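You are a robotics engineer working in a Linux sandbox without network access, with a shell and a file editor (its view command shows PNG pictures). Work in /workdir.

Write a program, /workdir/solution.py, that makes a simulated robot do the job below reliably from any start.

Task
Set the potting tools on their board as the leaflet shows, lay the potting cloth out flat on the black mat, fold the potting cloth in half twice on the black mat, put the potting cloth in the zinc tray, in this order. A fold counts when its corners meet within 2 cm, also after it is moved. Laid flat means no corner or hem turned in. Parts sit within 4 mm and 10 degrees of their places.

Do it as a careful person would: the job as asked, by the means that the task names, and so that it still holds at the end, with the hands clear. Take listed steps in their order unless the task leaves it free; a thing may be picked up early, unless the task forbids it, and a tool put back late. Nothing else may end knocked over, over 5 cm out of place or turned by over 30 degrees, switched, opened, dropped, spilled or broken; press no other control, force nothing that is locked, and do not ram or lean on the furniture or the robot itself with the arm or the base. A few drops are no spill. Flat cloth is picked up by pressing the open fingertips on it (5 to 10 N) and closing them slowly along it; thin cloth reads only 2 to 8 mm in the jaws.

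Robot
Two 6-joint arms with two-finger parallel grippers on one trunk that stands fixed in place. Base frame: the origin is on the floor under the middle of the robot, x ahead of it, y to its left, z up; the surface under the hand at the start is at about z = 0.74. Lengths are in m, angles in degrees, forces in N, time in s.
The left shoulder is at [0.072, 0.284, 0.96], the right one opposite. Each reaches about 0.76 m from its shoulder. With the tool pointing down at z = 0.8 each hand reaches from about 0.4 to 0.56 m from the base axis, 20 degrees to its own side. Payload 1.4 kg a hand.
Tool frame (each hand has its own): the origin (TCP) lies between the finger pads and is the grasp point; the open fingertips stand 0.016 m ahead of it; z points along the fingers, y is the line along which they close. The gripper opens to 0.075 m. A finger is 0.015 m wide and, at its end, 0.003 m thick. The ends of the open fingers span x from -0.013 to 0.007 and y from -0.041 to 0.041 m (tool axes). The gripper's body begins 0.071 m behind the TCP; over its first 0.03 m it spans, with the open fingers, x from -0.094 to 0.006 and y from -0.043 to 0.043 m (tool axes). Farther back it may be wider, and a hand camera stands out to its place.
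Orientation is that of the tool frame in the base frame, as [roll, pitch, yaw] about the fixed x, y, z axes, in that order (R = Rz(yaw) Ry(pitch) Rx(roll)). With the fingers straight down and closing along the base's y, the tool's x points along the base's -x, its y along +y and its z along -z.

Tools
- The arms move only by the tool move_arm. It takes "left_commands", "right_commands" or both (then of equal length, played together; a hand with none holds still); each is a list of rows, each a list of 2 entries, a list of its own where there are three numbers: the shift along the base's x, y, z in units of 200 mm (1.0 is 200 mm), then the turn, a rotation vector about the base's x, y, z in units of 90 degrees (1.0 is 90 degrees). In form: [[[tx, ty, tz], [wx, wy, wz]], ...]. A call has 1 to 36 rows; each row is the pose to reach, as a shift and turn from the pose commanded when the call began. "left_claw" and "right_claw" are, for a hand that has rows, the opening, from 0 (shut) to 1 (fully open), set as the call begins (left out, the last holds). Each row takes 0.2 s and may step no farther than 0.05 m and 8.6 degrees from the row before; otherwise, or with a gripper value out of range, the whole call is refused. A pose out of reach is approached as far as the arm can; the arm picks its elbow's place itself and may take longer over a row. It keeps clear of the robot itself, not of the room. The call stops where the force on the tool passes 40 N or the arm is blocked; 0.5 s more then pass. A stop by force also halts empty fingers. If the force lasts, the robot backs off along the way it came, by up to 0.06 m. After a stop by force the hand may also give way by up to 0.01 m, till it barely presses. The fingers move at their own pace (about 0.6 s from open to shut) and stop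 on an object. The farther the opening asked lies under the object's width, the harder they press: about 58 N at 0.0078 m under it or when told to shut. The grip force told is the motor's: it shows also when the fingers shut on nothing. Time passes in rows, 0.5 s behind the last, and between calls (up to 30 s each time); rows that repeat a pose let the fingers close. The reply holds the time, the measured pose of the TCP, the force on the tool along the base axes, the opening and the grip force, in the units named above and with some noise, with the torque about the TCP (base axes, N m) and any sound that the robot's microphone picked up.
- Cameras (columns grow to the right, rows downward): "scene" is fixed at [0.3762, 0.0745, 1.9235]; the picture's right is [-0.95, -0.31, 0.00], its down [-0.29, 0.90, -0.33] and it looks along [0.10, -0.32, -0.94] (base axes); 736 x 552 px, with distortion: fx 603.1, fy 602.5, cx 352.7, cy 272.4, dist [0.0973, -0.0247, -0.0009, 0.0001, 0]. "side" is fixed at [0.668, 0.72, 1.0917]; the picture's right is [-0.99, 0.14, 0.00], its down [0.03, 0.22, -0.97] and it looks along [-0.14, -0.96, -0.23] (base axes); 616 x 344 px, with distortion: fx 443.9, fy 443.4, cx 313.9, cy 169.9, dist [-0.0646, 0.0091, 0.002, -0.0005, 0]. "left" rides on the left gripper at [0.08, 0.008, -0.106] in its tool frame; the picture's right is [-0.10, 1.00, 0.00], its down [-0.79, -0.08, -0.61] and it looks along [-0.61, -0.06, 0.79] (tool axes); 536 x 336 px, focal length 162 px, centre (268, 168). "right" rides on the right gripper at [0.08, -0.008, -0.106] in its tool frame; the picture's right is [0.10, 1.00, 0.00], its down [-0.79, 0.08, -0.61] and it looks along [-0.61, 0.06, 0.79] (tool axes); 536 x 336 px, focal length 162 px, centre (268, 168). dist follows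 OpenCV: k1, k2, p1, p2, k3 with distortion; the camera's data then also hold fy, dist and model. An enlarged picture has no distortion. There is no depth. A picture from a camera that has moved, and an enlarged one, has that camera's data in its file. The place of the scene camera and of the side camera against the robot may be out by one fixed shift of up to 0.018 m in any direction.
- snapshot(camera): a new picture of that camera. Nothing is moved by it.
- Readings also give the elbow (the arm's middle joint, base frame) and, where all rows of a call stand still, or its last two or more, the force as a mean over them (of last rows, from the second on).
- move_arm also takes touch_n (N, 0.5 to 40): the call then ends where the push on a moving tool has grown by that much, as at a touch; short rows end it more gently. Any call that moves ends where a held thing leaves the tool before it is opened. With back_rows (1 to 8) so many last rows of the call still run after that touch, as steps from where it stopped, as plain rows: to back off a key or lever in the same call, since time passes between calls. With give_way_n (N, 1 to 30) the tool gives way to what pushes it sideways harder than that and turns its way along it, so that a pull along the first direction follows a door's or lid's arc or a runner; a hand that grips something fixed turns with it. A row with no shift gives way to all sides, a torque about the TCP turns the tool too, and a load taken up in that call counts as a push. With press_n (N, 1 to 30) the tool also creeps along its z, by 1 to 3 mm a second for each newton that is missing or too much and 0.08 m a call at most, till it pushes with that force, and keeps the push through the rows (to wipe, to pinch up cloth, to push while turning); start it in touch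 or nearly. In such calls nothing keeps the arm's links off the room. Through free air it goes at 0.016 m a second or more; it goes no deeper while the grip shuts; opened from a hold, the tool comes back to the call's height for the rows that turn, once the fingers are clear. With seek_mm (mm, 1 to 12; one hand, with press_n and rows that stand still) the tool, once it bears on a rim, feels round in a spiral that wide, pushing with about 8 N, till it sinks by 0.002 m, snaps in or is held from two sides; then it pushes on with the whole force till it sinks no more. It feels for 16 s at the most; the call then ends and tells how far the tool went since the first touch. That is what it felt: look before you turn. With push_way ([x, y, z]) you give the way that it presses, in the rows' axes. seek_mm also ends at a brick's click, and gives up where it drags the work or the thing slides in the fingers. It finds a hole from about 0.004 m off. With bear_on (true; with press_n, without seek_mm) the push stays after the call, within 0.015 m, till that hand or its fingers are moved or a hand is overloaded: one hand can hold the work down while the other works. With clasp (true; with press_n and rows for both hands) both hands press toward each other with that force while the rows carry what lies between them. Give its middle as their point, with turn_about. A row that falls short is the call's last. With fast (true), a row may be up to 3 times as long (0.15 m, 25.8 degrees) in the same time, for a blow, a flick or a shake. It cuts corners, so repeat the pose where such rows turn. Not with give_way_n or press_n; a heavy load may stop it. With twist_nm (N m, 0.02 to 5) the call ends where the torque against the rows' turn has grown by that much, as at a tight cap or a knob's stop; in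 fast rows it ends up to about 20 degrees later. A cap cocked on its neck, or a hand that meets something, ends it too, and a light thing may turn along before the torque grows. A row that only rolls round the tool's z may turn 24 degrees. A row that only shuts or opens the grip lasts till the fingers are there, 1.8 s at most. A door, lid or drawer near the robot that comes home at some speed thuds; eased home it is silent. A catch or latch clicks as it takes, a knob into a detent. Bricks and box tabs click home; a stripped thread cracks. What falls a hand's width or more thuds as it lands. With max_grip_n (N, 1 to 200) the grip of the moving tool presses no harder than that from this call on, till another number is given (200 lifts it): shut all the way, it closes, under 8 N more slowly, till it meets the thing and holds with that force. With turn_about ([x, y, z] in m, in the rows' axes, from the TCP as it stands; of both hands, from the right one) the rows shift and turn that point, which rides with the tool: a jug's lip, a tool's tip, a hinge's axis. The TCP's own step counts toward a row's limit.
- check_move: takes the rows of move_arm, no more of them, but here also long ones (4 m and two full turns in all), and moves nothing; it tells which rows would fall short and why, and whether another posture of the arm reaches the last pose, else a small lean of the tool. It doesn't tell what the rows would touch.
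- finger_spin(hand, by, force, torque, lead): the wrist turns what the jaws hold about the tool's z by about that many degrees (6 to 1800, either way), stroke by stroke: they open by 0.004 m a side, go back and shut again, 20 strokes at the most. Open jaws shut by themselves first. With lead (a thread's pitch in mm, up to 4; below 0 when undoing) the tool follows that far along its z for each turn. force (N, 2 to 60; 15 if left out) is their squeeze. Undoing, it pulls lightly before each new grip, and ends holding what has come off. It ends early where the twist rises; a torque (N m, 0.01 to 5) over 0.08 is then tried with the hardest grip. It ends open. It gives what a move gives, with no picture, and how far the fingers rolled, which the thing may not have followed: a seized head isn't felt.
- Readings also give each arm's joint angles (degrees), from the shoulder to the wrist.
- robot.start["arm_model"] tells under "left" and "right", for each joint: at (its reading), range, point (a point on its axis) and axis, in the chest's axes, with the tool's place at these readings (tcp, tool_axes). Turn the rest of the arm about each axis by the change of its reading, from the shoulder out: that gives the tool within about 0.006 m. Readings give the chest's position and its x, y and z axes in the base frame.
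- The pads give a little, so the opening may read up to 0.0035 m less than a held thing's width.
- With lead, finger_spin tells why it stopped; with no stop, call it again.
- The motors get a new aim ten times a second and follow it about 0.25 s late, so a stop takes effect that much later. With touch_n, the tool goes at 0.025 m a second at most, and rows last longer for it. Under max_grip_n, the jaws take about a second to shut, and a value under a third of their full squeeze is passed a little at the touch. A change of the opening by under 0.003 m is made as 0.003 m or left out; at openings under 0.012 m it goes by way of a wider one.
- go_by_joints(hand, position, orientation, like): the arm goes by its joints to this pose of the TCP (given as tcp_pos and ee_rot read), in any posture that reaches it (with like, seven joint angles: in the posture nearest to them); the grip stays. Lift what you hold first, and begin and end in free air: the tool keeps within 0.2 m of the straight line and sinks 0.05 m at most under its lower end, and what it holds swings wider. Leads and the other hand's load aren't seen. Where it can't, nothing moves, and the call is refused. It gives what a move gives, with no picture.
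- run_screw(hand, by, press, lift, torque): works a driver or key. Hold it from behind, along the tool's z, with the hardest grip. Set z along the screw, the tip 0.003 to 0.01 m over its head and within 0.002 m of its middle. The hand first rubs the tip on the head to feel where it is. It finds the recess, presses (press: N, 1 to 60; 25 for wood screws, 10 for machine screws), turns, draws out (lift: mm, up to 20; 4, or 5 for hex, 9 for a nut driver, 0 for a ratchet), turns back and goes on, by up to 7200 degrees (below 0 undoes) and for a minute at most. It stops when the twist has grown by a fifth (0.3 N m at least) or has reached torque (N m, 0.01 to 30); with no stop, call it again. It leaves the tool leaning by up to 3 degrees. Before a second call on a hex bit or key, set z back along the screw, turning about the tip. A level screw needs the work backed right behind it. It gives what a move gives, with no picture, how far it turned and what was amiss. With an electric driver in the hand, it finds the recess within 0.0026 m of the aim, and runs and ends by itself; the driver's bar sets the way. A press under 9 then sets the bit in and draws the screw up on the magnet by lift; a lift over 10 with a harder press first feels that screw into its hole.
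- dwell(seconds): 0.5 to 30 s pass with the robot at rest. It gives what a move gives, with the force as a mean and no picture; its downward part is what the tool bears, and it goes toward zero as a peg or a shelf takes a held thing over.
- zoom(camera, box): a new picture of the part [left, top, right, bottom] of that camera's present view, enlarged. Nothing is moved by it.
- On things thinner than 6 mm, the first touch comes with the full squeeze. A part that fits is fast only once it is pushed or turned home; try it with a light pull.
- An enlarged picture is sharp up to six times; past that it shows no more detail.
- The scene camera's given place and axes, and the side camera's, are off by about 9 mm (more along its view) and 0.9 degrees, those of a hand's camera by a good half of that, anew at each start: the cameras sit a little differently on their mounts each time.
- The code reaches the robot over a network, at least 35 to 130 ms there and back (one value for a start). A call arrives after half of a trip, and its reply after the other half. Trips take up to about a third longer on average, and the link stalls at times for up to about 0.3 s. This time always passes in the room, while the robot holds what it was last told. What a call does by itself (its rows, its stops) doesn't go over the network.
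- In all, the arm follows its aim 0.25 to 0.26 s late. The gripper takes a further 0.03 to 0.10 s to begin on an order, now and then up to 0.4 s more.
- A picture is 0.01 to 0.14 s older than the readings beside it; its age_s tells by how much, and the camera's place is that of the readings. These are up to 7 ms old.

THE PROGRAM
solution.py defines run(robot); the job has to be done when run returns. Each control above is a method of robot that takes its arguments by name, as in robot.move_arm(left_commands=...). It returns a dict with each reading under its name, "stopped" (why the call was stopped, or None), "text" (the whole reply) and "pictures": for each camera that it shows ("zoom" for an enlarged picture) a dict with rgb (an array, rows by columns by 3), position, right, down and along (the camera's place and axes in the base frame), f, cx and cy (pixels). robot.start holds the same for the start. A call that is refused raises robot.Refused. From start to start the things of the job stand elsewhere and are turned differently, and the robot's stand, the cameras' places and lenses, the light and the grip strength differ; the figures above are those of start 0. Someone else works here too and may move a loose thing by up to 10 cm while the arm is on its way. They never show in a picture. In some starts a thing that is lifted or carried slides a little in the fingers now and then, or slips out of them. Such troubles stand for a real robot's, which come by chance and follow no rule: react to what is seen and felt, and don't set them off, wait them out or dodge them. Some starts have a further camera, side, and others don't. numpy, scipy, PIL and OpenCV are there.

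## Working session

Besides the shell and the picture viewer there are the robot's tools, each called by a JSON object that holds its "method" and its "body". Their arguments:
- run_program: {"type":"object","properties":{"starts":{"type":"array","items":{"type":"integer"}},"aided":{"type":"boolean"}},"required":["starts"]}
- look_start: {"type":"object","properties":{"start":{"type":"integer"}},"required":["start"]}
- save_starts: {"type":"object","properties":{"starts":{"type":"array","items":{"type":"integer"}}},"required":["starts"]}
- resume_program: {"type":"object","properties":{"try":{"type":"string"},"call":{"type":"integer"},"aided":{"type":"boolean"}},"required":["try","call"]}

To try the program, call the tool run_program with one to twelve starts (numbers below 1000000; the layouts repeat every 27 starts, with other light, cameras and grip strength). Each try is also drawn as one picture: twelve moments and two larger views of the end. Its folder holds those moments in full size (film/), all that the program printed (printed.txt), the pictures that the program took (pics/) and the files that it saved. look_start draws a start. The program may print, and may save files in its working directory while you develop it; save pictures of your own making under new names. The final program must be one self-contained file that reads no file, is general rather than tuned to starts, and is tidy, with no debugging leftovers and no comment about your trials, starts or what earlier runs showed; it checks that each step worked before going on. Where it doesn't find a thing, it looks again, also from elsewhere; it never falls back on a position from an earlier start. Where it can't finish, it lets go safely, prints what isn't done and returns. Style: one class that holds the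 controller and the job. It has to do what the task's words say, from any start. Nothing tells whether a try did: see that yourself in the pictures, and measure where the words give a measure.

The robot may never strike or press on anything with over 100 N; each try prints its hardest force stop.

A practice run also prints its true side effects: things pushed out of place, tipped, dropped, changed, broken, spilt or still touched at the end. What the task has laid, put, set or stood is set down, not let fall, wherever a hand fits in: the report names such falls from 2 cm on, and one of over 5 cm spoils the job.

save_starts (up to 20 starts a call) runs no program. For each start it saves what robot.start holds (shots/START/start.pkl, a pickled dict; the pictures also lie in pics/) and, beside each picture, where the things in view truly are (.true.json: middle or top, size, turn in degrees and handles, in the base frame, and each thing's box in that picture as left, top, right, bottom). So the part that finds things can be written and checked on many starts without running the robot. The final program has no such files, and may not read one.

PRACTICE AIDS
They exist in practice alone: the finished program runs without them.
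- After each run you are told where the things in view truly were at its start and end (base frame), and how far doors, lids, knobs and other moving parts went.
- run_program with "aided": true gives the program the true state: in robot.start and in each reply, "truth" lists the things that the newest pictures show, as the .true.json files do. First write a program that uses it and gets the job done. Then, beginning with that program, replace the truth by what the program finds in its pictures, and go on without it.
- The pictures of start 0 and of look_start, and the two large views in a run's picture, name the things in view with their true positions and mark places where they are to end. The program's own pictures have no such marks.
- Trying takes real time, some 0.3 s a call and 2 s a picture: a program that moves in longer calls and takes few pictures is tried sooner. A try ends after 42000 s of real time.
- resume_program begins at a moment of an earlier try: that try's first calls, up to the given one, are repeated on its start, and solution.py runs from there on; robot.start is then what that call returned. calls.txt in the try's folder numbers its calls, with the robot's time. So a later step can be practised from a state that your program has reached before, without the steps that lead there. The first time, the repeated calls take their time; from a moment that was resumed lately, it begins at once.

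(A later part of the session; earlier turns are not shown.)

```bash
cd /workdir && cat src/p_cloth.py
```

```text
    # ------------------------------------------------------------ handling the cloth

    def look_at_cloth(self, name="scene", near=None, half=0.36):
        """The cloth as a camera shows it round the mat or round a place, or None."""
        grid = lift_to(plan_points(self.mat[:2, 3] if near is None else near, half), MAT_Z + 0.002)
        cam = self.zoom_on(name, grid[::len(grid) - 1, ::len(grid) - 1].reshape(-1, 3))
        hidden = cam.covered.astype(np.uint8)
        paint_hull(hidden, cam, apply(self.board, box_corners([0, 0, -0.01], [*BOARD_HALF + 0.003, 0.011])))
        for part in [s for parts in self.item_solids().values() for s in parts]:
            paint_hull(hidden, cam, apply(part.T, box_corners([0, 0, 0], part.half + part.radius * np.array([1, 1, 0]))))
        pixels = project(cam, grid)
        tones, unknown = sample(cam.tones, pixels), (sample(hidden, pixels) > 0) | ~in_view(cam, pixels)
        unknown[[0, -1]] = unknown[:, [0, -1]] = True
        unknown |= apply(inverse(self.table_frame()), grid)[..., 0] < -MAT_HALF[0] - 0.012
        on_mat = (np.abs(apply(inverse(self.mat), grid)[..., :2]) < MAT_HALF).all(2)
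        bare = on_mat & ~unknown & (tones[..., 0] - tones[..., 1] < 0.13)
        if bare.sum() > 2000:
            tones[..., :2] -= np.median(tones[bare], 0)[:2] - 0.02
        view = cloth_view(grid[0, 0, :2], tones, unknown, near)
        if view: view.rgb = sample(cam.rgb, pixels); view.tones = tones; view.unk = unknown  # DEV
        return view

    def pinch_options(self, hand, point, along, gap, play=0.2, moves=(), height=MAT_Z):
        """Tool poses that set both fingertips on the mat, closing about along a heading, and can go on by these moves; and their costs."""
        options = [(off, hand_axes(along + off + side, lean)) for off in np.unique([-play, 0, play])
                   for side in (-math.pi / 2, math.pi / 2) for lean in np.radians(np.arange(-28, 41, 4))]
        T = tip_poses(np.array([R for _, R in options]), lift_to(point, height))
        slack, room = self.pose_quality(hand, T, gap, skip=("table", OTHER[hand]))
        for move in [pose(p=0.05 * UP), *moves]:
            slack = np.minimum(slack, self.angles_for(hand, move @ T)[1])
        return T, (3 * np.abs([off for off, _ in options]) + 4 * (1 + T[:, 2, 2]) + 4 * np.maximum(0.25 - slack, 0)
                   + 60 * np.maximum(0.025 - room, 0) + 50 * ((slack < 0.03) | (room < 0.006)))

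    def pinch_pose(self, hand, point, along, gap, play=0.2):
        T, cost = self.pinch_options(hand, point, along, gap, play)
        return T[cost.argmin()], float(cost.min())

    def pinch_pair(self, points, along, gap):
        """Poses for both hands to pinch at their points side by side, and their cost."""
        (A, a), (B, b) = (self.pinch_options(h, points[h], along, gap, 0.0) for h in HANDS)
        i, k = np.nonzero(a[:, None] + b < 50)
        if not len(i):
            return None, math.inf
        cost = a[i] + b[k] + 2 * crowding(self.arms_apart({"left": A[i], "right": B[k]}, gap))
        return {"left": A[i[cost.argmin()]], "right": B[k[cost.argmin()]]}, float(cost.min())

    def work_jaws(self, hands, gap, rows=1, **options):
        """Sets the opening while the arms keep their aim."""
        call = {}
        for h in hands:
            call[h + "_commands"], call[h + "_claw"] = [[[0, 0, 0], [0, 0, 0]]] * rows, min(1.0, gap / FULL_GAP)
        self.reading = self.robot.move_arm(**call, **options)
        for h in hands:
            self.aim_lost[h] = bool(self.aim_lost[h] or self.reading["stopped"] or "press_n" in options)

    def push(self, hands, force):
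        """Options of a move that keep the fingertips pressed straight down."""
        return {"press_n": force, "push_way": unit(sum(unit(give(h, self.motor_angles(h))[1]) for h in hands)).tolist()}

    def touch_down(self, poses, gap, force, within=0.01):
        """Sets the open fingertips of one or both hands on the cloth, this near their places along the closing line, and presses."""
        aims = dict(poses)
        for _ in range(3):
            self.follow({h: [shifted(T, 0.014 * UP)] for h, T in aims.items()}, 0.03)
            for h, T in aims.items():
                self.settle(h, shifted(T, 0.014 * UP), 0.0015, 2)
            self.follow({h: [shifted(T, 0.001 * UP)] for h, T in aims.items()}, 0.008, free=False, still=1)
            misses = {h: (self.tip(h) - apply(poses[h], FINGERTIP)) * [1, 1, 0] for h in aims}
            aims = {h: shifted(T, -0.7 * misses[h]) for h, T in aims.items() if abs(misses[h] @ T[:3, 1]) > within}
            if not aims:
                break
            log('   again', {h: np.round(misses[h] * 1e3, 1) for h in aims})  # DEV
        self.trail = [{h: self.tip(h) for h in poses}]  # DEV
        angles = {h: self.angles_for(h, shifted(self.where(h), np.clip(T[2, 3] - 0.001 - self.where(h)[2, 3], -0.004, 0) * UP))[0] for h, T in poses.items()}
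        self.play({h: [q + force * give(h, q)[0]] for h, q in angles.items()})
        self.work_jaws(poses, gap, 2, **self.push(poses, force))
        self.trail.append({h: self.tip(h) for h in poses})  # DEV

    def pinch(self, poses, gap, lift=0.025, within=0.01):
        """Presses the open fingertips on the cloth and shuts them slowly; tells whether they hold cloth."""
        self.touch_down(poses, gap, 7, within)
        for grip in (6, 25):
            self.work_jaws(poses, 0, max_grip_n=grip, **self.push(poses, 7))
        self.trail.append({h: self.tip(h) for h in poses})  # DEV
        self.follow({h: [shifted(self.where(h), lift * UP)] for h in poses}, 0.015)
        for h, T in poses.items(): log('   pinch', h, 'lean', round(np.degrees(np.arccos(-T[2, 2]))), self.gap(h), np.round((np.array([t[h] for t in self.trail]) - apply(T, FINGERTIP)) * 1e3).astype(int).tolist())  # DEV
        return all(map(self.holds_cloth, poses))

    def stroke(self, hand, T, by, gap, swing=0.0):
        """Presses the fingertips on the cloth and draws it along the mat, turning it as well."""
        self.travel(hand, shifted(T, 0.05 * UP), gap, still=0)
        self.touch_down({hand: T}, gap, 3)
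        start, by, count = self.where(hand), lift_to(by, 0.0), math.ceil(max(norm(by) / 0.01 + 0.4, abs(swing) / 0.07))
        parts = np.arange(1, count + 1) / count
        path = tip_poses(np.array([turn(s * swing * UP) @ start[:3, :3] for s in parts]), self.tip(hand) + np.outer(parts, by + STROKE_LAG * unit(by)))
        self.aim[hand] = self.motor_angles(hand)
        self.play({hand: list(self.angles_for(hand, path)[0])}, **self.push([hand], 3))
        self.trail.append({hand: self.tip(hand)})  # DEV
        self.follow({hand: [shifted(self.where(hand), 0.05 * UP)]}, 0.02, still=0)
        log('   stroke', hand, np.round(by * 1e3), round(np.degrees(swing)), np.round((np.array([t[hand] for t in self.trail]) - apply(T, FINGERTIP)) * 1e3).astype(int).tolist())  # DEV

    def holds_cloth(self, hand):
        return 0.001 < self.gap(hand) < 0.03

    def cloth_shift(self, hand, view, point):
        """How far the cloth round a point lies from where a view showed it, as a hand's camera sees it; None if it is not that cloth."""
        near = self.look_at_cloth(hand, point, 0.06)
        if near is None:
            return None
        known = (near.unknown == 0).astype(np.float32)
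        wider = plan_sample(view, view.red, plan_points(point, 0.075))
        scores = np.nan_to_num(cv2.matchTemplate(wider, near.red, cv2.TM_CCOEFF_NORMED, mask=known), posinf=0, neginf=0)
        scores = cv2.resize(scores, None, fx=4, fy=4, interpolation=cv2.INTER_CUBIC)
        shift = 0.015 - ((np.array(cv2.minMaxLoc(scores)[3]) + 0.5) / 4 - 0.5) * PLAN_STEP
        log('   shift', hand, np.round(shift * 1e3, 1), '%.2f' % scores.max(), 'known %.2f' % known.mean()); dev_near(self, near, view, point)  # DEV
        return shift if scores.max() > 0.6 and np.abs(shift).max() < 0.013 else None

    def let_go(self, hands, gap=0.04):
        self.work_jaws(hands, gap)
        self.follow({h: [shifted(self.where(h), 0.07 * UP)] for h in hands}, 0.025, still=0)

    def stretch(self, longest):
        """Draws the hands apart until the cloth between them is taut; gives the length that it has between them."""
        poses = {h: self.where(h) for h in HANDS}
        span = self.tip("left") - self.tip("right")
        wanted = reached = norm(span)
        while wanted < longest and wanted - reached < 0.02 and all(map(self.holds_cloth, HANDS)):
            wanted += 0.03
            self.follow({h: [shifted(poses[h], SIDE[h] * unit(span) * (wanted - norm(span)) / 2)] for h in HANDS}, 0.02, free=False)
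            reached = norm(self.tip("left") - self.tip("right"))
        log('   stretch %.3f -> %.3f %.3f' % (norm(span), wanted, reached), self.gap('left'), self.gap('right'))  # DEV
        return reached - 0.6 * (wanted - reached)

    # ------------------------------------------------------------ laying the cloth down

    def ground_costs(self):
        """A map of how unfit each place round the mat is for the cloth, and one of the room that a hand has there."""
        grid = box_grid(self.mat[:2, 3], (0.6, 0.6), 0.01, MAT_Z + 0.008)
        parts = self.furniture()
        tall = [s for group in self.item_solids().values() for s in group if s.half[2] > 0.015]

        def away(solids, z=0.0):
            return np.min([distance_to(s, grid + z * UP) for s in solids] + [np.ones(len(grid))], 0)

        def within(distance, margin):
            return np.clip(1 - distance / margin, 0, 1)

        off_mat, tray = distance_to(solid(self.mat, (*MAT_HALF, 0.1)), grid), [solid(self.tray, (*TRAY_HALF, TRAY_RIM))]
        platform = away([solid(pose(p=PLATFORM[0]), PLATFORM[1] + [0, 0, 0.1])])
        front = apply(inverse(self.table_frame()), grid)[:, 0] + MAT_HALF[0] + 0.012
        cost = (np.clip(off_mat / 0.015 + 0.5, 0, 1) + 8 * np.maximum(off_mat, 0) + 6 * within(away(tray), 0.015)
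                + 15 * within(away(parts["board"]), 0.02) + 15 * within(away(tall), 0.06) + 6 * within(platform, 0.02)
                + 6 * within(away(parts["leaflet"], 0.03), 0.02) + 4 * within(front, 0.01))
        room = np.min([away(tray + parts["board"]), away(tall) - 0.03, platform - 0.02, front + 0.01], 0)
        return NS(origin=grid[0, :2], cost=cost.reshape(121, 121), room=room.reshape(121, 121))

    def lay_options(self, hands, span, outline, drag):
        """Places to lay the cloth, best first. The hands end a span apart; outline(s) is the cloth's half width s behind them."""
        ground = self.ground_costs()

        behind, widths = np.array(outline).T
        s = np.linspace(behind[0], behind[-1], 13)
        shape = np.array([(-b, w * k) for b, w in zip(s, np.interp(s, behind, widths)) for k in np.linspace(-1, 1, 13)])
        trail = shape[-13:] - [drag, 0]
        middles = box_grid(self.mat[:2, 3], (0.15, 0.15), 0.01)[:, :2]
        options = []
        for way in heading(self.mat[:, 0]) + np.radians(np.arange(0, 360, 10)):
            m = direction(way)
            axes, fronts = np.array([m, across(m)]), middles + m * behind[-1] / 2
            common = (map_value(ground, ground.cost, fronts[:, None] + shape @ axes).mean(1)
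                      + 0.04 * map_value(ground, ground.cost, fronts[:, None] + trail @ axes).mean(1)
                      + 0.1 * np.linalg.norm(middles - self.mat[:2, 3], axis=1))
            for side in (1, -1) if len(hands) == 2 else (0,):
                if side * m[0] < -0.2:
                    continue
                cost, ends = common + 0.1 * (1 - side * m[0]) * abs(side), {}
                for h in hands:
                    ends[h] = fronts + side * SIDE[h] * across(m) * span / 2
                    last, first = (np.linalg.norm(p - SHOULDER[h][:2], axis=1) for p in (ends[h], ends[h] - m * behind[-1]))
                    cost = cost + (4 * np.maximum(last - 0.63, 0) + 20 * np.maximum(last - 0.68, 0) + 6 * np.maximum(0.2 - last, 0)
                                   + 3 * np.maximum(first - 0.63, 0) + 20 * np.maximum(first - 0.72, 0) + 6 * np.maximum(0.19 - first, 0)
                                   + 12 * np.maximum(0.03 - map_value(ground, ground.room, ends[h]), 0))
                k = cost.argmin()
                options.append(NS(cost=float(cost[k]), way=m, side=side, ends={h: ends[h][k] for h in hands}))
        return sorted(options, key=lambda o: o.cost)

    def lay_route(self, end, way, length, drag, ground=MAT_Z):
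        """Where a hand goes to trail hanging cloth of this length onto the ground and to end at a place."""
        steps = [(-length - drag - 0.015, length + 0.035), (-length - drag, length - 0.02), (-length + 0.02, length - 0.04),
                 (-0.025, 0.025), (0.0, 0.005)]
        return [np.r_[end + s * way, ground + z] for s, z in steps]

    def lay_down(self, options, length, grips):
        """Takes the hanging cloth to the first place that the arms can serve and lays it there; gives that place."""
        starts = {h: self.where(h) for h in grips}
        for option, drag in [(o, d) for o in options[:4] for d in (0.07, 0.035, 0.0)] + [(o, 0.0) for o in options[4:12]]:
            routes = {h: self.lay_route(option.ends[h], option.way, length, drag) for h in grips}
            if any(distance_to(solid(pose(p=PLATFORM[0]), PLATFORM[1] + [0, 0, 1]), r[0]) < 0.025 for r in routes.values()):
                continue
            axes = {h: [turn([0, 0, heading(-option.way) - grips[h].inward]) @ grips[h].axes] * 5 for h in grips}
            plans, cost = self.plan_routes(starts, routes, axes)
            if cost < 50:
                log('   lay', 'way %.0f' % np.degrees(heading(option.way)), 'cost %.2f %.1f' % (option.cost, cost), 'drag', drag, 'len %.2f' % length, list(option.ends.values()))  # DEV
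                self.follow(plans, 0.03, free=False)
                return option
        return None

    # ------------------------------------------------------------ spreading the cloth

    def choose_grips(self, view, trailing, rng, noise):
        """The two points of the outline that are most worth holding, each with its hand."""
        def worth(c):
            out = c.tip - view.middle
            return (c.own + 0.25 * np.clip((2.0 - c.angle) / 0.5, 0, 1) + 1.5 * norm(out) + rng.normal(0, noise)
                    + (0.3 * np.clip(unit(out) @ trailing, -0.5, 0.5) if trailing is not None else 0))

        rated = [(worth(c), c) for c in view.corners]
        pairs = []
        for (worth_a, a), (worth_b, b) in itertools.permutations(rated, 2):
            span = a.tip - b.tip
            length = norm(span)
            score = worth_a + worth_b - 8 * max(0.2 - length, 0) - 0.35 * (1 - span[1] / length)
            if view.share > 0.35:
                score += 0.6 * (0.28 < length < 0.41 and hem_between(view, a, b)) - 1.2 * (length > 0.42)
            if span[1] > -0.3 * length and length > 0.1:
                pairs.append((score, {"left": a, "right": b}))
        best = None
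        for score, pair in sorted(pairs, key=lambda p: -p[0])[:10]:
            if best is not None and score < best[0]:
                break
            grips = {h: self.corner_grip(h, view, pair[h], pair[OTHER[h]].tip) for h in HANDS}
            score -= sum(0.15 * g.effort + 8 * max(g.cost - 0.04, 0) for g in grips.values())
            if max(g.effort for g in grips.values()) < 50 and (best is None or score > best[0]):
                if self.arms_apart({h: grips[h].pose[None] for h in HANDS}, PINCH_GAP).min() > 0.025:
                    best = (score, grips)

    def corner_grip(self, hand, view, corner, toward):
        """A pinch at a corner that closes along the hem leading toward another place."""
        other = unit(toward - corner.tip)
        along = max(corner.sides, key=lambda s: s @ other) if corner.angle > 1.1 else unit(sum(corner.sides))
        best = None
        for k, way in enumerate([along, unit(sum(corner.sides)), across(along)]):
            grip = grip_by_corner(view, corner, heading(way), PINCH_GAP, 0.0 if corner.own > 0.5 and k != 1 else 0.5)
            grip.pose, grip.effort = self.pinch_pose(hand, grip.point, grip.along, PINCH_GAP)
            grip.effort += 1.5 * k
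            best = grip if best is None or grip.effort < best.effort else best
            if best.effort < 1.5:
                break
        best.corner, best.toward, best.axes = corner, toward, best.pose[:3, :3]
        return best

    def take_corner(self, hand, grip):
        """Looks at a corner once more and pinches it; gives the grip that holds, or None."""
        for attempt in range(3):
            view = self.look_at_cloth("scene", grip.corner.tip, 0.12)
            seen = [c for c in (view.corners if view else []) if norm(c.tip - grip.corner.tip) < 0.045]
            if not seen:
                self.travel(hand, shifted(grip.pose, 0.1 * UP), PINCH_GAP)
                view = self.look_at_cloth(hand, grip.corner.tip, 0.1)
                seen = [c for c in (view.corners if view else []) if norm(c.tip - grip.corner.tip) < 0.045]
                log('   hand cam', hand, len(seen))  # DEV
            if seen:
                corner = min(seen, key=lambda c: norm(c.tip - grip.corner.tip) - 0.015 * c.own)
                again = self.corner_grip(hand, view, corner, grip.toward)
                log('   moved', hand, np.round((again.point - grip.point) * 1e3), 'own %.1f' % corner.own)  # DEV
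                grip = again if again.effort < 50 else grip
            inside = unit(sum(grip.corner.sides))
            T = shifted(grip.pose, np.r_[0.006 * attempt * inside, 0])
            self.travel(hand, shifted(T, 0.07 * UP), PINCH_GAP + 0.005 * attempt, still=0)
            if self.pinch({hand: T}, PINCH_GAP + 0.005 * attempt):
                return grip
            self.let_go([hand], PINCH_GAP)
        return None

    def single_grip(self, view, rng):
        """A pinch for one hand at some place of the outline that it can reach."""
        marks = [NS(tip=p, sides=(unit(view.middle - p),) * 2, angle=0.0, own=0.0) for p in view.outline[rng.integers(len(view.outline), size=6)]]
        grips = [(h, self.corner_grip(h, view, c, view.middle)) for c in view.corners + marks for h in HANDS]
        hand, grip = min(grips, key=lambda g: 0.15 * g[1].effort - g[1].corner.own + rng.normal(0, 0.4))
        return {hand: grip} if grip.effort < 50 else None

    def lay_from_one_hand(self, hand, grip):
        """Draws the cloth over the mat with the one hand that holds it."""
        grip.inward = heading(self.mat[:2, 3] - self.tip(hand)[:2])
        self.carry({hand: [np.r_[(self.tip(hand)[:2] + self.mat[:2, 3]) / 2, max(self.tip(hand)[2], MAT_Z + 0.25)]]})
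        return self.lay_down(self.lay_options([hand], 0.0, [(0.0, 0.03), (0.34, 0.14)], 0.07), 0.36, {hand: grip})

    def lay_from_both_hands(self, view, held):
        """Lifts the cloth, draws it taut and lays it down, if it can with the side that lay up still up."""
        span, middle = held["left"].point - held["right"].point, (held["left"].point + held["right"].point) / 2
        body = (view.middle - middle) @ across(unit(span))
        width = norm(self.tip("left") - self.tip("right"))
        first = self.lay_options(HANDS, 0.28, [(-0.01, 0.185), (0.35, 0.185)], 0.07)[0]
        line = first.ends["left"] - first.ends["right"]
        over = (first.ends["left"] + first.ends["right"]) / 2 - 0.18 * first.way
        up = {h: np.r_[self.tip(h)[:2] + 0.3 * (view.middle - middle), MAT_Z + 0.16] for h in HANDS}
        high = {h: np.r_[over + SIDE[h] * unit(line) * max(width, min(width + 0.04, 0.2)) / 2, MAT_Z + 0.41] for h in HANDS}
        swing = turn([0, 0, wrap(heading(line) - heading(span))])
        if not self.carry({h: [up[h], high[h]] for h in HANDS}, {h: [held[h].axes, swing @ held[h].axes] for h in HANDS}):
            log('   NO LIFT')  # DEV
            return None
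        width = self.stretch(0.47)
        if not all(map(self.holds_cloth, HANDS)):
            return None
        dev_hang(self)  # DEV
        length = float(np.interp(width, [0.15, 0.25, 0.33, 0.40], [0.42, 0.355, 0.35, 0.27]))
        outline = [(-0.012, max(width / 2 + 0.04, 0.15)), (length, np.interp(width, [0.32, 0.38], [0.185, 0.02]))]
        options = sorted(self.lay_options(HANDS, width, outline, 0.07), key=lambda o: o.cost + 0.6 * (o.side * body < -0.05))
        log('   flip', round(body, 3), options[0].side)  # DEV
        for side in (options[0].side, -options[0].side):
            for h in HANDS:
                held[h].inward = heading(span) + side * math.pi / 2
            laid = self.lay_down([o for o in options if o.side == side], length, held)
            if laid:
                return laid
        return None

    def put_down(self, gap=0.04):
        """Brings whatever cloth the hands still hold down to the mat, and lets go."""
        hands = [h for h in HANDS if self.gap(h) < 0.03 and np.abs(self.motor_angles(h) - PARKED).max() > 0.1]
        for _ in range(3):
            high = [h for h in hands if self.holds_cloth(h) and self.tip(h)[2] > MAT_Z + 0.03]
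            if high:
                inward = self.mat[:2, 3] - np.mean([self.tip(h)[:2] for h in high], 0)
                log('   put down', high)  # DEV
                any(self.carry({h: [np.r_[self.tip(h)[:2] + s * inward, MAT_Z + 0.015]] for h in high}, free=False) for s in (0.7, 1.0, 0.3, 0.0))
        if hands:
            self.let_go(hands, gap)

    def spread_once(self, view, grips):
        """Takes the cloth by two corners, or by one, and lays it down anew; gives the way that its free side trails."""
        held = {}
        for hand in sorted(grips, key=lambda h: -grips[h].corner.own):
            grip = self.take_corner(hand, grips[hand])
            if grip is not None:
                held[hand] = grip
                if len(held) == 1:
                    self.carry({hand: [self.tip(hand) + np.r_[0.02 * unit(grip.toward - grip.point), 0]]}, still=0)
        laid = self.lay_from_both_hands(view, held) if len(held) == 2 else None
        holding = [h for h in held if self.holds_cloth(h)]
        if len(holding) == 1 and (self.tip(holding[0])[2] > MAT_Z + 0.08 or view.share < 0.5 or len(grips) == 1):
            self.work_jaws([OTHER[holding[0]]], PINCH_GAP)
            self.park([OTHER[holding[0]]])
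            laid = self.lay_from_one_hand(holding[0], held[holding[0]])
        self.put_down()
        return laid and -laid.way

    # ------------------------------------------------------------ smoothing the cloth

    def cloth_in_sight(self):
        """The cloth, wherever it lies on the table, as the scene camera shows it or else a hand's; or None."""
        self.park()
        self.track_furniture(self.picture("scene"))
        looks = [("scene", middle) for middle in (None, *apply(self.table_frame(), [[0, 0.4, 0], [0, -0.4, 0]])[:, :2])]
        for camera, middle in itertools.chain(looks, ((hand, None) for hand in self.lookouts())):
            view = self.look_at_cloth(camera, middle)
            if view is not None and view.share > 0.08:
                return view
        return None

    def best_square(self, corners):
        """The corners of the nearest good place on the mat for the outspread cloth."""
        ground, middle = self.ground_costs(), corners.mean(0)
        yaw = heading(sum(direction(heading(c - middle) - k * math.pi / 2) for k, c in enumerate(corners)))
        middles, options = box_grid(self.mat[:2, 3], (0.08, 0.08), 0.008)[:, :2], []
        for swing in np.radians(np.arange(-44, 45, 4)):
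            cost = (8 * self.footprint_costs(ground, middles, direction(yaw + swing + math.pi / 4), (CLOTH_SIDE / 2 + 0.01,) * 2)
                    + np.linalg.norm(middles - middle, axis=1) + 0.2 * abs(swing) + 4 * np.maximum(middles[:, 0] - 0.5, 0))
            options.append((cost.min(), middles[cost.argmin()], yaw + swing))
        _, middle, yaw = min(options, key=lambda o: o[0])
        return np.array([middle + CLOTH_SIDE / math.sqrt(2) * direction(yaw + k * math.pi / 2) for k in range(4)])

    def draw_cloth(self, point, by, swing=0.0, gap=STROKE_GAP, height=MAT_Z):
        """Strokes the cloth from a point by a shift and a turn, with the hand that is best for it; tells whether one could."""
        options, moves = [], [flat_pose(*point + s * by, 0.0, s * swing) @ pose(p=-lift_to(point, 0.0)) for s in (0.5, 1.0)]
        for hand, off in itertools.product(HANDS, (0.0, 0.4, -0.4, 0.8, -0.8, 1.2, -1.2)):
            T, cost = self.pinch_options(hand, point, heading(point - SHOULDER[hand][:2]) + math.pi / 2 + off, gap, 0.0, moves, height)
            _, room = self.pose_quality(hand, np.array(moves) @ T[cost.argmin()], gap, ("table", OTHER[hand]))
            options.append((cost.min() + 0.1 * abs(off) + norm(point - SHOULDER[hand][:2]) + 50 * (room.min() < 0.006), hand, T[cost.argmin()]))
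        cost, hand, T = min(options, key=lambda o: o[0])
        if cost < 50:
            self.stroke(hand, T, by, gap, swing)
        return cost < 50

    def smooth(self, view):
        """Strokes the cloth outward at its corners until it lies square on the mat; gives the last view and whether it does."""
        worn, least = np.zeros(4), []
        for _ in range(14):
            state = squareness(view)
            goal = self.best_square(state.corners)
            order = np.argsort([heading(turn(-heading(self.mat[:, 0]) * UP)[:2, :2] @ (c - state.middle)) for c in state.corners])
            astray = np.linalg.norm(goal - state.corners, axis=1).max()
            dev_smooth(self, view, state, astray)  # DEV
            least.append(min(least[-1:] + [max(state.flaw, 0.4 * astray)]))
            if least[-1] < FLAT_FLAW and max(state.flaw, 0.4 * astray) < FLAT_FLAW:
                return view, True
            if view.share < 0.8 or (len(least) > 5 and least[-1] > least[-6] - 0.002):
                break
            out = np.array([unit(c - goal.mean(0)) for c in goal])
            hidden = np.maximum(state.missing, np.maximum(state.notches, np.roll(state.notches, 1)))
            short = np.maximum(state.short, 0)
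            need = (np.roll(hidden, 2) + 0.5 * hidden + 0.4 * np.maximum(state.slack, 0) + 0.3 * (short + np.roll(short, 1))
                    + 0.5 * ((goal - state.corners) * out).sum(1))
            for k in np.argsort(-(need + 0.01) * 0.45 ** worn[np.argsort(order)]):
                by = goal[k] - state.corners[k] + out[k] * min(0.008 + 1.5 * hidden[k - 2], 0.05)
                outward = float(np.clip(by @ out[k], 0.016, 0.08))
                by = outward * out[k] + np.clip(by @ across(out[k]), -outward, outward) * across(out[k])
                point = state.corners[k] - out[k] * (0.036 + state.missing[k])
                if self.draw_cloth(point, by):
                    worn = 0.7 * worn + (order == k)
                    break
            view = self.cloth_in_sight()
            if view is None:
                break
        return view, view is not None and squareness(view).flaw < 1.4 * FLAT_FLAW

    def lay_flat(self):
        """Lays the cloth out until it lies flat on the mat; gives the view of it, or None."""
        rng, trailing, failed, self.heap = np.random.default_rng(int(self.reading["clock"])), None, 0, []
        for _ in range(14):
            view = self.cloth_in_sight()
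            if view is not None and view.share > 0.85 and squareness(view).flaw < 0.07:
                view, flat = self.smooth(view)
                if flat:
                    return view
            if view is None:
                continue
            grips = (failed < 3 and self.choose_grips(view, trailing, rng, 0.05 + 0.15 * failed)) or self.single_grip(view, rng)
            dev_round(self, view, grips)  # DEV
            trailing = self.spread_once(view, grips) if grips else None
            failed = (failed + 1) % 4 if trailing is None else 0
        return None
```

```bash
cd /workdir && cat > t53.py <<'EOF'
# mock smoke test of the fold stages with a rigid strip model
exec(open('mock.py').read());import traceback,pickle
for n in ('dev_smooth','dev_round','dev_near','dev_ridge','dev_stage','dev_strip','dev_packet','dev_tray'): globals()[n]=lambda *a:0
def dev_place(j,p):
    log('   fold: grip %d mid %s way %d %s'%(np.degrees(heading(p.grip.u)),p.middle-j.mat[:2,3],np.degrees(heading(p.way)),np.round(p.parts,1)))
    j.next=rc(p.middle,p.way,(.094,p.grip.reach+.014))
def dev_laid(j): j.C=j.next;j.next=j.C+j.tray[:2,3]-j.C.mean(0)+.03
R=pickle.load(open("tmp/rooms.pkl","rb"))
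def rc(mid,u,half): return np.array([mid+a*half[0]*u+b*half[1]*across(u) for a,b in((1,1),(-1,1),(-1,-1),(1,-1))])
def see(j):
    G=plan_points(j.C.mean(0),.3);m=cv2.fillPoly(np.zeros(G.shape[:2],np.uint8),[np.round((j.C-G[0,0])*1e3).astype(np.int32)],1)>0
    t=np.zeros(m.shape+(3,),np.float32);t[m]=(.2,-.2,5);return cloth_view(G[0,0],t,np.zeros(m.shape,bool))
def log(*a):
    if not str(a[0]).startswith(('   pinch','   tow grip')): print(*[str(x)[:130] for x in a])
for i in map(int,sys.argv[1:]):
    j,_=mock_job(i);vars(j).update(R[i]);j.park();j.cloth_shift=lambda *a:np.zeros(2);j.robot.check_move=lambda **k:{'text':''};print('LAYOUT',i)
    j.look_at_cloth=lambda *a:see(j);j.track_furniture=lambda *a:0;j.picture=lambda *a:0;j.robot.n=0;j.clear_tray=lambda:0
    def stroke(hand,T,by,gap,swing=0):
        p=apply(T,FINGERTIP)[:2];j.C=p+by+(j.C-p)@turn(swing*UP)[:2,:2].T;print('   stroke',hand,np.round(by*1e3),round(np.degrees(swing)))
    j.stroke=stroke
    j.C=j.best_square(apply(j.table_frame(),box_corners([0,0,0],[.188,.188,0])[[0,2,6,4]][::-1])[:,:2])
    print(j.put_cloth_away())
EOF
time python t53.py 5 12 2>&1 | tail -30; ./mk.sh clib ilib plib p1; python names.py solution.py
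```

```text
LAYOUT 5
   fold: grip 89 mid [ 0.    -0.014] way 179 [0.  0.  5.9]
   stroke right [128.  23.] 28
   stroke left [-103.  -79.] 28
   fold: grip 55 mid [-0.014 -0.042] way -34 [0.7 0.4 3.7]
   tow 0.2629459960383726 right size [0.1889 0.1875 0.1889 0.1875]
   stroke right [-30. -30.] -7
True
LAYOUT 12
   fold: grip 89 mid [0. 0.] way 179 [ 0. -0.  7.]
   stroke right [128.  23.] 28
   stroke left [-103.  -79.] 28
   fold: grip 55 mid [-0.028 -0.028] way -34 [0.7 0.4 3.7]
   tow 0.2833195987922978 right size [0.1889 0.1875 0.1889 0.1875]
   stroke right [-30. -30.] 1
True
unknown self: set() unused methods: {'__init__', 'perform'}
real	0m21.737s
user	0m21.355s
sys	0m0.526s
```

{"method": "run_program", "body": {"starts": [10,18,19,21,24,25,29,31], "aided": true}}

```text
start 10: the program ran to its end; ended at 2189 s after 1328 calls; force stops 0; side effects: none; picture: runs/045_start10/film.png
truly, at the start (base frame, m): tool board middle [0.452, 0.5, 0.751], turned 11.0 degrees; red mini spade middle [0.416, -0.09, 0.754], turned -85.0 degrees; yellow mini rake middle [0.577, -0.075, 0.756], turned -85.0 degrees; blue mini brush middle [0.362, -0.092, 0.754], turned -85.0 degrees; purple mini dibber middle [0.523, -0.079, 0.755], turned -85.0 degrees; white mini fork middle [0.469, -0.086, 0.755], turned -85.0 degrees; squeeze bottle middle [0.443, -0.219, 0.807], turned -175.0 degrees; air blower middle [0.37, -0.225, 0.8], turned -175.0 degrees; sealed powder tub middle [0.517, -0.212, 0.768], turned -175.0 degrees; twine spool middle [0.591, -0.206, 0.77], turned -175.0 degrees; potting cloth middle [0.389, 0.174, 0.764], its own corners [[0.319, 0.276, 0.745], [0.376, 0.201, 0.743], [0.467, 0.073, 0.743], [0.32, 0.233, 0.773]],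 20% lying open; kit tray top [0.473, -0.13, 0.745], turned -175.0 degrees; zinc tray middle [0.473, -0.13, 0.749], turned -175.0 degrees
truly, at the end (base frame, m): tool board middle [0.469, 0.522, 0.751], turned 11.0 degrees; red mini spade middle [0.491, 0.375, 0.765], turned 11.0 degrees; yellow mini rake middle [0.482, 0.414, 0.766], turned 11.0 degrees; blue mini brush middle [0.473, 0.454, 0.765], turned 11.0 degrees; purple mini dibber middle [0.466, 0.493, 0.765], turned 11.0 degrees; white mini fork middle [0.462, 0.532, 0.764], turned 12.0 degrees; squeeze bottle middle [0.403, 0.649, 0.811], turned 12.0 degrees; air blower middle [0.487, 0.663, 0.804], turned 11.0 degrees; sealed powder tub middle [0.416, 0.581, 0.772], turned -178.0 degrees; twine spool middle [0.498, 0.594, 0.774], turned 10.0 degrees; potting cloth middle [0.474, -0.126, 0.75], its own corners [[0.55, -0.033, 0.75], [0.534, -0.018, 0.75], [0.527, -0.012, 0.751], [0.525, -0.013, 0.753]], 27% lying open; black mat top [0.436, 0.2, 0.742], turned -90.0 degrees; kit tray top [0.475, -0.131, 0.745], turned -175.0 degrees

start 18: the program ran to its end; ended at 9664 s after 5836 calls; force stops 0; side effects: none; picture: runs/045_start18/film.png
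truly, at the start (base frame, m): tool board middle [0.394, 0.494, 0.75], turned 87.0 degrees; red mini spade middle [0.426, -0.37, 0.753], turned 89.0 degrees; yellow mini rake middle [0.264, -0.369, 0.754], turned 89.0 degrees; blue mini brush middle [0.48, -0.372, 0.753], turned 89.0 degrees; purple mini dibber middle [0.318, -0.37, 0.753], turned 89.0 degrees; white mini fork middle [0.372, -0.369, 0.753], turned 89.0 degrees; squeeze bottle middle [0.411, -0.239, 0.807], turned -1.0 degrees; air blower middle [0.484, -0.24, 0.8], turned -1.0 degrees; sealed powder tub middle [0.337, -0.238, 0.767], turned -1.0 degrees; twine spool middle [0.263, -0.237, 0.769], turned -1.0 degrees; potting cloth middle [0.454, 0.105, 0.769], its own corners [[0.371, 0.161, 0.763], [0.446, 0.096, 0.743], [0.565, 0.02, 0.743], [0.392, 0.13, 0.783]], 17% lying open; black mat top [0.386, 0.15, 0.742], turned -90.0 degrees; kit tray top [0.373, -0.324, 0.744], turned -1.0 degrees; zinc tray middle [0.373, -0.324, 0.748], turned -1.0 degrees
truly, at the end (base frame, m): tool board middle [0.393, 0.494, 0.75], turned 87.0 degrees; red mini spade middle [0.541, 0.481, 0.763], turned 87.0 degrees; yellow mini rake middle [0.503, 0.483, 0.764], turned 88.0 degrees; blue mini brush middle [0.464, 0.482, 0.763], turned 87.0 degrees; purple mini dibber middle [0.423, 0.485, 0.763], turned 86.0 degrees; white mini fork middle [0.382, 0.489, 0.763], turned 88.0 degrees; squeeze bottle middle [0.255, 0.458, 0.811], turned 85.0 degrees; air blower middle [0.259, 0.542, 0.804], turned 88.0 degrees; sealed powder tub middle [0.325, 0.454, 0.772], turned 89.0 degrees; twine spool middle [0.331, 0.54, 0.773], turned 89.0 degrees; potting cloth middle [0.378, -0.324, 0.748], its own corners [[0.456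, -0.233, 0.746], [0.444, -0.214, 0.748], [0.441, -0.214, 0.749], [0.439, -0.217, 0.75]], 27% lying open; black mat top [0.386, 0.15, 0.742], turned -90.0 degrees; kit tray top [0.373, -0.324, 0.744], turned -1.0 degrees

start 19: the program ran to its end; ended at 2707 s after 1594 calls; force stops 0; side effects: none; picture: runs/045_start19/film.png
truly, at the start (base frame, m): tool board middle [0.506, 0.334, 0.752], turned -40.0 degrees; red mini spade middle [0.587, -0.391, 0.754], turned 59.0 degrees; yellow mini rake middle [0.447, -0.308, 0.756], turned 59.0 degrees; blue mini brush middle [0.632, -0.42, 0.754], turned 59.0 degrees; purple mini dibber middle [0.493, -0.336, 0.754], turned 59.0 degrees; white mini fork middle [0.54, -0.362, 0.754], turned 59.0 degrees; squeeze bottle middle [0.639, -0.27, 0.808], turned -31.0 degrees; air blower middle [0.703, -0.308, 0.801], turned -31.0 degrees; sealed powder tub middle [0.576, -0.232, 0.769], turned -31.0 degrees; twine spool middle [0.512, -0.194, 0.771], turned -31.0 degrees; potting cloth middle [0.507, 0.031, 0.766], its own corners [[0.403, 0.115, 0.743], [0.492, 0.038, 0.743], [0.601, -0.092, 0.743], [0.475, 0.079, 0.77]], 19% lying open; black mat top [0.486, 0.05, 0.742], turned -90.0 degrees; kit tray top [0.564, -0.324, 0.745], turned -31.0 degrees
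truly, at the end (base frame, m): tool board middle [0.499, 0.343, 0.751], turned -40.0 degrees; red mini spade middle [0.398, 0.234, 0.765], turned -40.0 degrees; yellow mini rake middle [0.421, 0.264, 0.766], turned -40.0 degrees; blue mini brush middle [0.448, 0.297, 0.765], turned -39.0 degrees; purple mini dibber middle [0.474, 0.327, 0.765], turned -37.0 degrees; white mini fork middle [0.501, 0.356, 0.764], turned -37.0 degrees; squeeze bottle middle [0.553, 0.475, 0.811], turned -34.0 degrees; air blower middle [0.617, 0.422, 0.805], turned -37.0 degrees; sealed powder tub middle [0.508, 0.421, 0.772], turned -36.0 degrees; twine spool middle [0.572, 0.368, 0.774], turned -40.0 degrees; potting cloth middle [0.579, -0.32, 0.749], its own corners [[0.55, -0.196, 0.749], [0.552, -0.197, 0.748], [0.564, -0.197, 0.748], [0.555, -0.213, 0.776]], 27% lying open; black mat top [0.486, 0.05, 0.742], turned -90.0 degrees; kit tray top [0.565, -0.325, 0.745], turned -32.0 degrees

start 21: the program ran to its end; ended at 1231 s after 784 calls; force stops 0; side effects: none; picture: runs/045_start21/film.png
truly, at the start (base frame, m): tool board middle [0.483, 0.59, 0.751], turned -177.0 degrees; red mini spade middle [0.523, -0.248, 0.753], turned 90.0 degrees; yellow mini rake middle [0.361, -0.25, 0.754], turned 90.0 degrees; blue mini brush middle [0.577, -0.25, 0.753], turned 90.0 degrees; purple mini dibber middle [0.415, -0.25, 0.753], turned 90.0 degrees; white mini fork middle [0.469, -0.248, 0.753], turned 90.0 degrees; squeeze bottle middle [0.505, -0.118, 0.807], turned 0.0 degrees; air blower middle [0.579, -0.117, 0.8], turned 0.0 degrees; sealed powder tub middle [0.431, -0.118, 0.767], turned 0.0 degrees; twine spool middle [0.357, -0.119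, 0.769], turned 0.0 degrees; potting cloth middle [0.398, 0.185, 0.767], its own corners [[0.29, 0.256, 0.743], [0.379, 0.18, 0.743], [0.498, 0.078, 0.743], [0.345, 0.243, 0.762]], 19% lying open; black mat top [0.436, 0.2, 0.742], turned -90.0 degrees; kit tray top [0.468, -0.203, 0.744], turned 0.0 degrees; zinc tray middle [0.468, -0.203, 0.748], turned 0.0 degrees
truly, at the end (base frame, m): tool board middle [0.483, 0.589, 0.751], turned -177.0 degrees; red mini spade middle [0.478, 0.738, 0.763], turned -177.0 degrees; yellow mini rake middle [0.482, 0.7, 0.765], turned -176.0 degrees; blue mini brush middle [0.486, 0.659, 0.764], turned -176.0 degrees; purple mini dibber middle [0.488, 0.622, 0.764], turned -177.0 degrees; white mini fork middle [0.489, 0.579, 0.764], turned -177.0 degrees; squeeze bottle middle [0.533, 0.458, 0.813], turned -176.0 degrees; air blower middle [0.448, 0.451, 0.806], turned -176.0 degrees; sealed powder tub middle [0.529, 0.526, 0.773], turned -175.0 degrees; twine spool middle [0.446, 0.521, 0.774], turned -177.0 degrees; potting cloth middle [0.469, -0.203, 0.748], its own corners [[0.408, -0.099, 0.753], [0.393, -0.103, 0.756], [0.404, -0.096, 0.745], [0.427, -0.088, 0.745]], 27% lying open; black mat top [0.436, 0.2, 0.742], turned -90.0 degrees; kit tray top [0.468, -0.203, 0.744], turned 0.0 degrees

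start 24: the program ran to its end; ended at 1557 s after 1034 calls; force stops 0; side effects: none; picture: runs/045_start24/film.png
truly, at the start (base frame, m): tool board middle [0.358, 0.545, 0.751], turned -22.0 degrees; red mini spade middle [0.493, -0.239, 0.753], turned -174.0 degrees; yellow mini rake middle [0.51, -0.4, 0.754], turned -174.0 degrees; blue mini brush middle [0.49, -0.185, 0.753], turned -174.0 degrees; purple mini dibber middle [0.505, -0.347, 0.753], turned -174.0 degrees; white mini fork middle [0.498, -0.293, 0.753], turned -174.0 degrees; squeeze bottle middle [0.365, -0.269, 0.807], turned 96.0 degrees; air blower middle [0.358, -0.195, 0.8], turned 96.0 degrees; sealed powder tub middle [0.372, -0.343, 0.767], turned 96.0 degrees; twine spool middle [0.38, -0.416, 0.769], turned 96.0 degrees; potting cloth middle [0.471, 0.133, 0.773], its own corners [[0.371, 0.185, 0.749], [0.467, 0.125, 0.743], [0.583, 0.063, 0.743], [0.389, 0.17, 0.781]], 16% lying open; black mat top [0.386, 0.15, 0.742], turned -90.0 degrees; kit tray top [0.453, -0.297, 0.744], turned 96.0 degrees; zinc tray middle [0.453, -0.297, 0.748], turned 96.0 degrees
truly, at the end (base frame, m): tool board middle [0.366, 0.559, 0.751], turned -23.0 degrees; red mini spade middle [0.302, 0.424, 0.765], turned -23.0 degrees; yellow mini rake middle [0.318, 0.461, 0.766], turned -24.0 degrees; blue mini brush middle [0.332, 0.498, 0.764], turned -24.0 degrees; purple mini dibber middle [0.35, 0.535, 0.764], turned -24.0 degrees; white mini fork middle [0.368, 0.572, 0.764], turned -23.0 degrees; squeeze bottle middle [0.383, 0.7, 0.811], turned -18.0 degrees; air blower middle [0.459, 0.669, 0.804], turned 158.0 degrees; sealed powder tub middle [0.355, 0.638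, 0.772], turned 164.0 degrees; twine spool middle [0.431, 0.605, 0.774], turned 160.0 degrees; potting cloth middle [0.431, -0.315, 0.751], its own corners [[0.405, -0.19, 0.752], [0.509, -0.238, 0.747], [0.56, -0.241, 0.745], [0.414, -0.168, 0.745]], 33% lying open; black mat top [0.386, 0.15, 0.742], turned -90.0 degrees; kit tray top [0.453, -0.297, 0.744], turned 96.0 degrees

start 25: the program ran to its end; ended at 2254 s after 1501 calls; force stops 0; side effects: none; picture: runs/045_start25/film.png
truly, at the start (base frame, m): tool board middle [0.403, 0.68, 0.75], turned -60.0 degrees; red mini spade middle [0.622, -0.174, 0.754], turned 124.0 degrees; yellow mini rake middle [0.488, -0.265, 0.755], turned 125.0 degrees; blue mini brush middle [0.668, -0.145, 0.754], turned 124.0 degrees; purple mini dibber middle [0.534, -0.235, 0.754], turned 124.0 degrees; white mini fork middle [0.577, -0.204, 0.754], turned 124.0 degrees; squeeze bottle middle [0.536, -0.075, 0.808], turned 34.0 degrees; air blower middle [0.597, -0.034, 0.802], turned 34.0 degrees; sealed powder tub middle [0.474, -0.116, 0.769], turned 34.0 degrees; twine spool middle [0.413, -0.157, 0.77], turned 34.0 degrees; potting cloth middle [0.411, 0.271, 0.766], its own corners [[0.296, 0.319, 0.745], [0.404, 0.267, 0.743], [0.534, 0.191, 0.743], [0.336, 0.323, 0.762]], 19% lying open; black mat top [0.386, 0.25, 0.742], turned -90.0 degrees; kit tray top [0.552, -0.166, 0.745], turned 34.0 degrees; zinc tray middle [0.552, -0.166, 0.749], turned 34.0 degrees
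truly, at the end (base frame, m): tool board middle [0.403, 0.68, 0.75], turned -60.0 degrees; red mini spade middle [0.27, 0.61, 0.763], turned -61.0 degrees; yellow mini rake middle [0.306, 0.631, 0.764], turned -60.0 degrees; blue mini brush middle [0.34, 0.654, 0.763], turned -60.0 degrees; purple mini dibber middle [0.372, 0.669, 0.763], turned -60.0 degrees; white mini fork middle [0.41, 0.691, 0.763], turned -60.0 degrees; squeeze bottle middle [0.501, 0.785, 0.811], turned -56.0 degrees; air blower middle [0.543, 0.711, 0.804], turned -62.0 degrees; sealed powder tub middle [0.44, 0.75, 0.772], turned -60.0 degrees; twine spool middle [0.483, 0.676, 0.773], turned -63.0 degrees; potting cloth middle [0.56, -0.163, 0.749], its own corners [[0.564, -0.039, 0.751], [0.582, -0.045, 0.747], [0.566, -0.037, 0.747], [0.562, -0.034, 0.748]], 27% lying open; black mat top [0.386, 0.25, 0.742], turned -90.0 degrees; kit tray top [0.55, -0.165, 0.745], turned 35.0 degrees

start 29: the program ran to its end; ended at 6045 s after 3506 calls; force stops 0; side effects: none; picture: runs/045_start29/film.png
truly, at the start (base frame, m): tool board middle [0.337, 0.545, 0.751], turned -30.0 degrees; red mini spade middle [0.58, -0.22, 0.754], turned 157.0 degrees; yellow mini rake middle [0.519, -0.37, 0.755], turned 157.0 degrees; blue mini brush middle [0.603, -0.17, 0.754], turned 157.0 degrees; purple mini dibber middle [0.54, -0.32, 0.754], turned 158.0 degrees; white mini fork middle [0.559, -0.269, 0.754], turned 158.0 degrees; squeeze bottle middle [0.453, -0.186, 0.808], turned 67.0 degrees; air blower middle [0.482, -0.117, 0.802], turned 67.0 degrees; sealed powder tub middle [0.425, -0.254, 0.769], turned 67.0 degrees; twine spool middle [0.397, -0.322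, 0.77], turned 67.0 degrees; potting cloth middle [0.363, 0.199, 0.772], its own corners [[0.261, 0.248, 0.748], [0.362, 0.195, 0.743], [0.501, 0.137, 0.744], [0.282, 0.238, 0.779]], 18% lying open; black mat top [0.386, 0.15, 0.742], turned -90.0 degrees; kit tray top [0.518, -0.252, 0.745], turned 67.0 degrees; zinc tray middle [0.518, -0.252, 0.749], turned 67.0 degrees
truly, at the end (base frame, m): tool board middle [0.339, 0.548, 0.751], turned -30.0 degrees; red mini spade middle [0.257, 0.419, 0.765], turned -30.0 degrees; yellow mini rake middle [0.277, 0.457, 0.766], turned -30.0 degrees; blue mini brush middle [0.295, 0.491, 0.764], turned -30.0 degrees; purple mini dibber middle [0.316, 0.525, 0.764], turned -30.0 degrees; white mini fork middle [0.339, 0.56, 0.764], turned -31.0 degrees; squeeze bottle middle [0.37, 0.686, 0.811], turned -30.0 degrees; air blower middle [0.443, 0.644, 0.805], turned -32.0 degrees; sealed powder tub middle [0.335, 0.628, 0.772], turned -30.0 degrees; twine spool middle [0.408, 0.585, 0.774], turned -31.0 degrees; potting cloth middle [0.534, -0.27, 0.752], its own corners [[0.515, -0.112, 0.747], [0.507, -0.168, 0.748], [0.404, -0.262, 0.747], [0.402, -0.202, 0.746]], 36% lying open; black mat top [0.386, 0.15, 0.742], turned -90.0 degrees; kit tray top [0.53, -0.26, 0.745], turned 69.0 degrees

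start 31: the program ran to its end; ended at 2694 s after 1677 calls; force stops 2, the hardest at 85 N; side effects: none; picture: runs/045_start31/film.png
truly, at the start (base frame, m): tool board middle [0.463, 0.447, 0.751], turned 4.0 degrees; red mini spade middle [0.459, -0.204, 0.754], turned -76.0 degrees; yellow mini rake middle [0.616, -0.163, 0.756], turned -76.0 degrees; blue mini brush middle [0.406, -0.216, 0.754], turned -76.0 degrees; purple mini dibber middle [0.563, -0.176, 0.755], turned -76.0 degrees; white mini fork middle [0.512, -0.191, 0.755], turned -76.0 degrees; squeeze bottle middle [0.508, -0.327, 0.808], turned -166.0 degrees; air blower middle [0.437, -0.345, 0.8], turned -166.0 degrees; sealed powder tub middle [0.58, -0.308, 0.768], turned -166.0 degrees; twine spool middle [0.651, -0.289, 0.77], turned -166.0 degrees; potting cloth middle [0.575, 0.129, 0.765], its own corners [[0.484, 0.213, 0.751], [0.563, 0.134, 0.743], [0.667, 0.026, 0.743], [0.54, 0.199, 0.773]], 20% lying open; black mat top [0.536, 0.1, 0.742], turned -90.0 degrees; kit tray top [0.523, -0.235, 0.745], turned -166.0 degrees; zinc tray middle [0.523, -0.235, 0.749], turned -166.0 degrees
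truly, at the end (base frame, m): tool board middle [0.461, 0.485, 0.751], turned 4.0 degrees; red mini spade middle [0.466, 0.337, 0.765], turned 4.0 degrees; yellow mini rake middle [0.461, 0.374, 0.766], turned 4.0 degrees; blue mini brush middle [0.458, 0.412, 0.764], turned 3.0 degrees; purple mini dibber middle [0.454, 0.455, 0.764], turned 4.0 degrees; white mini fork middle [0.456, 0.495, 0.764], turned 3.0 degrees; squeeze bottle middle [0.409, 0.618, 0.811], turned 6.0 degrees; air blower middle [0.493, 0.623, 0.804], turned 2.0 degrees; sealed powder tub middle [0.415, 0.548, 0.772], turned -7.0 degrees; twine spool middle [0.498, 0.554, 0.774], turned 6.0 degrees; potting cloth middle [0.517, 0.078, 0.743], its own corners [[0.328, 0.261, 0.743], [0.693, 0.265, 0.743], [0.706, -0.105, 0.743], [0.334, -0.109, 0.743]], 99% lying open; black mat top [0.536, 0.1, 0.742], turned -90.0 degrees; kit tray top [0.528, -0.249, 0.746], turned -167.0 degrees
```

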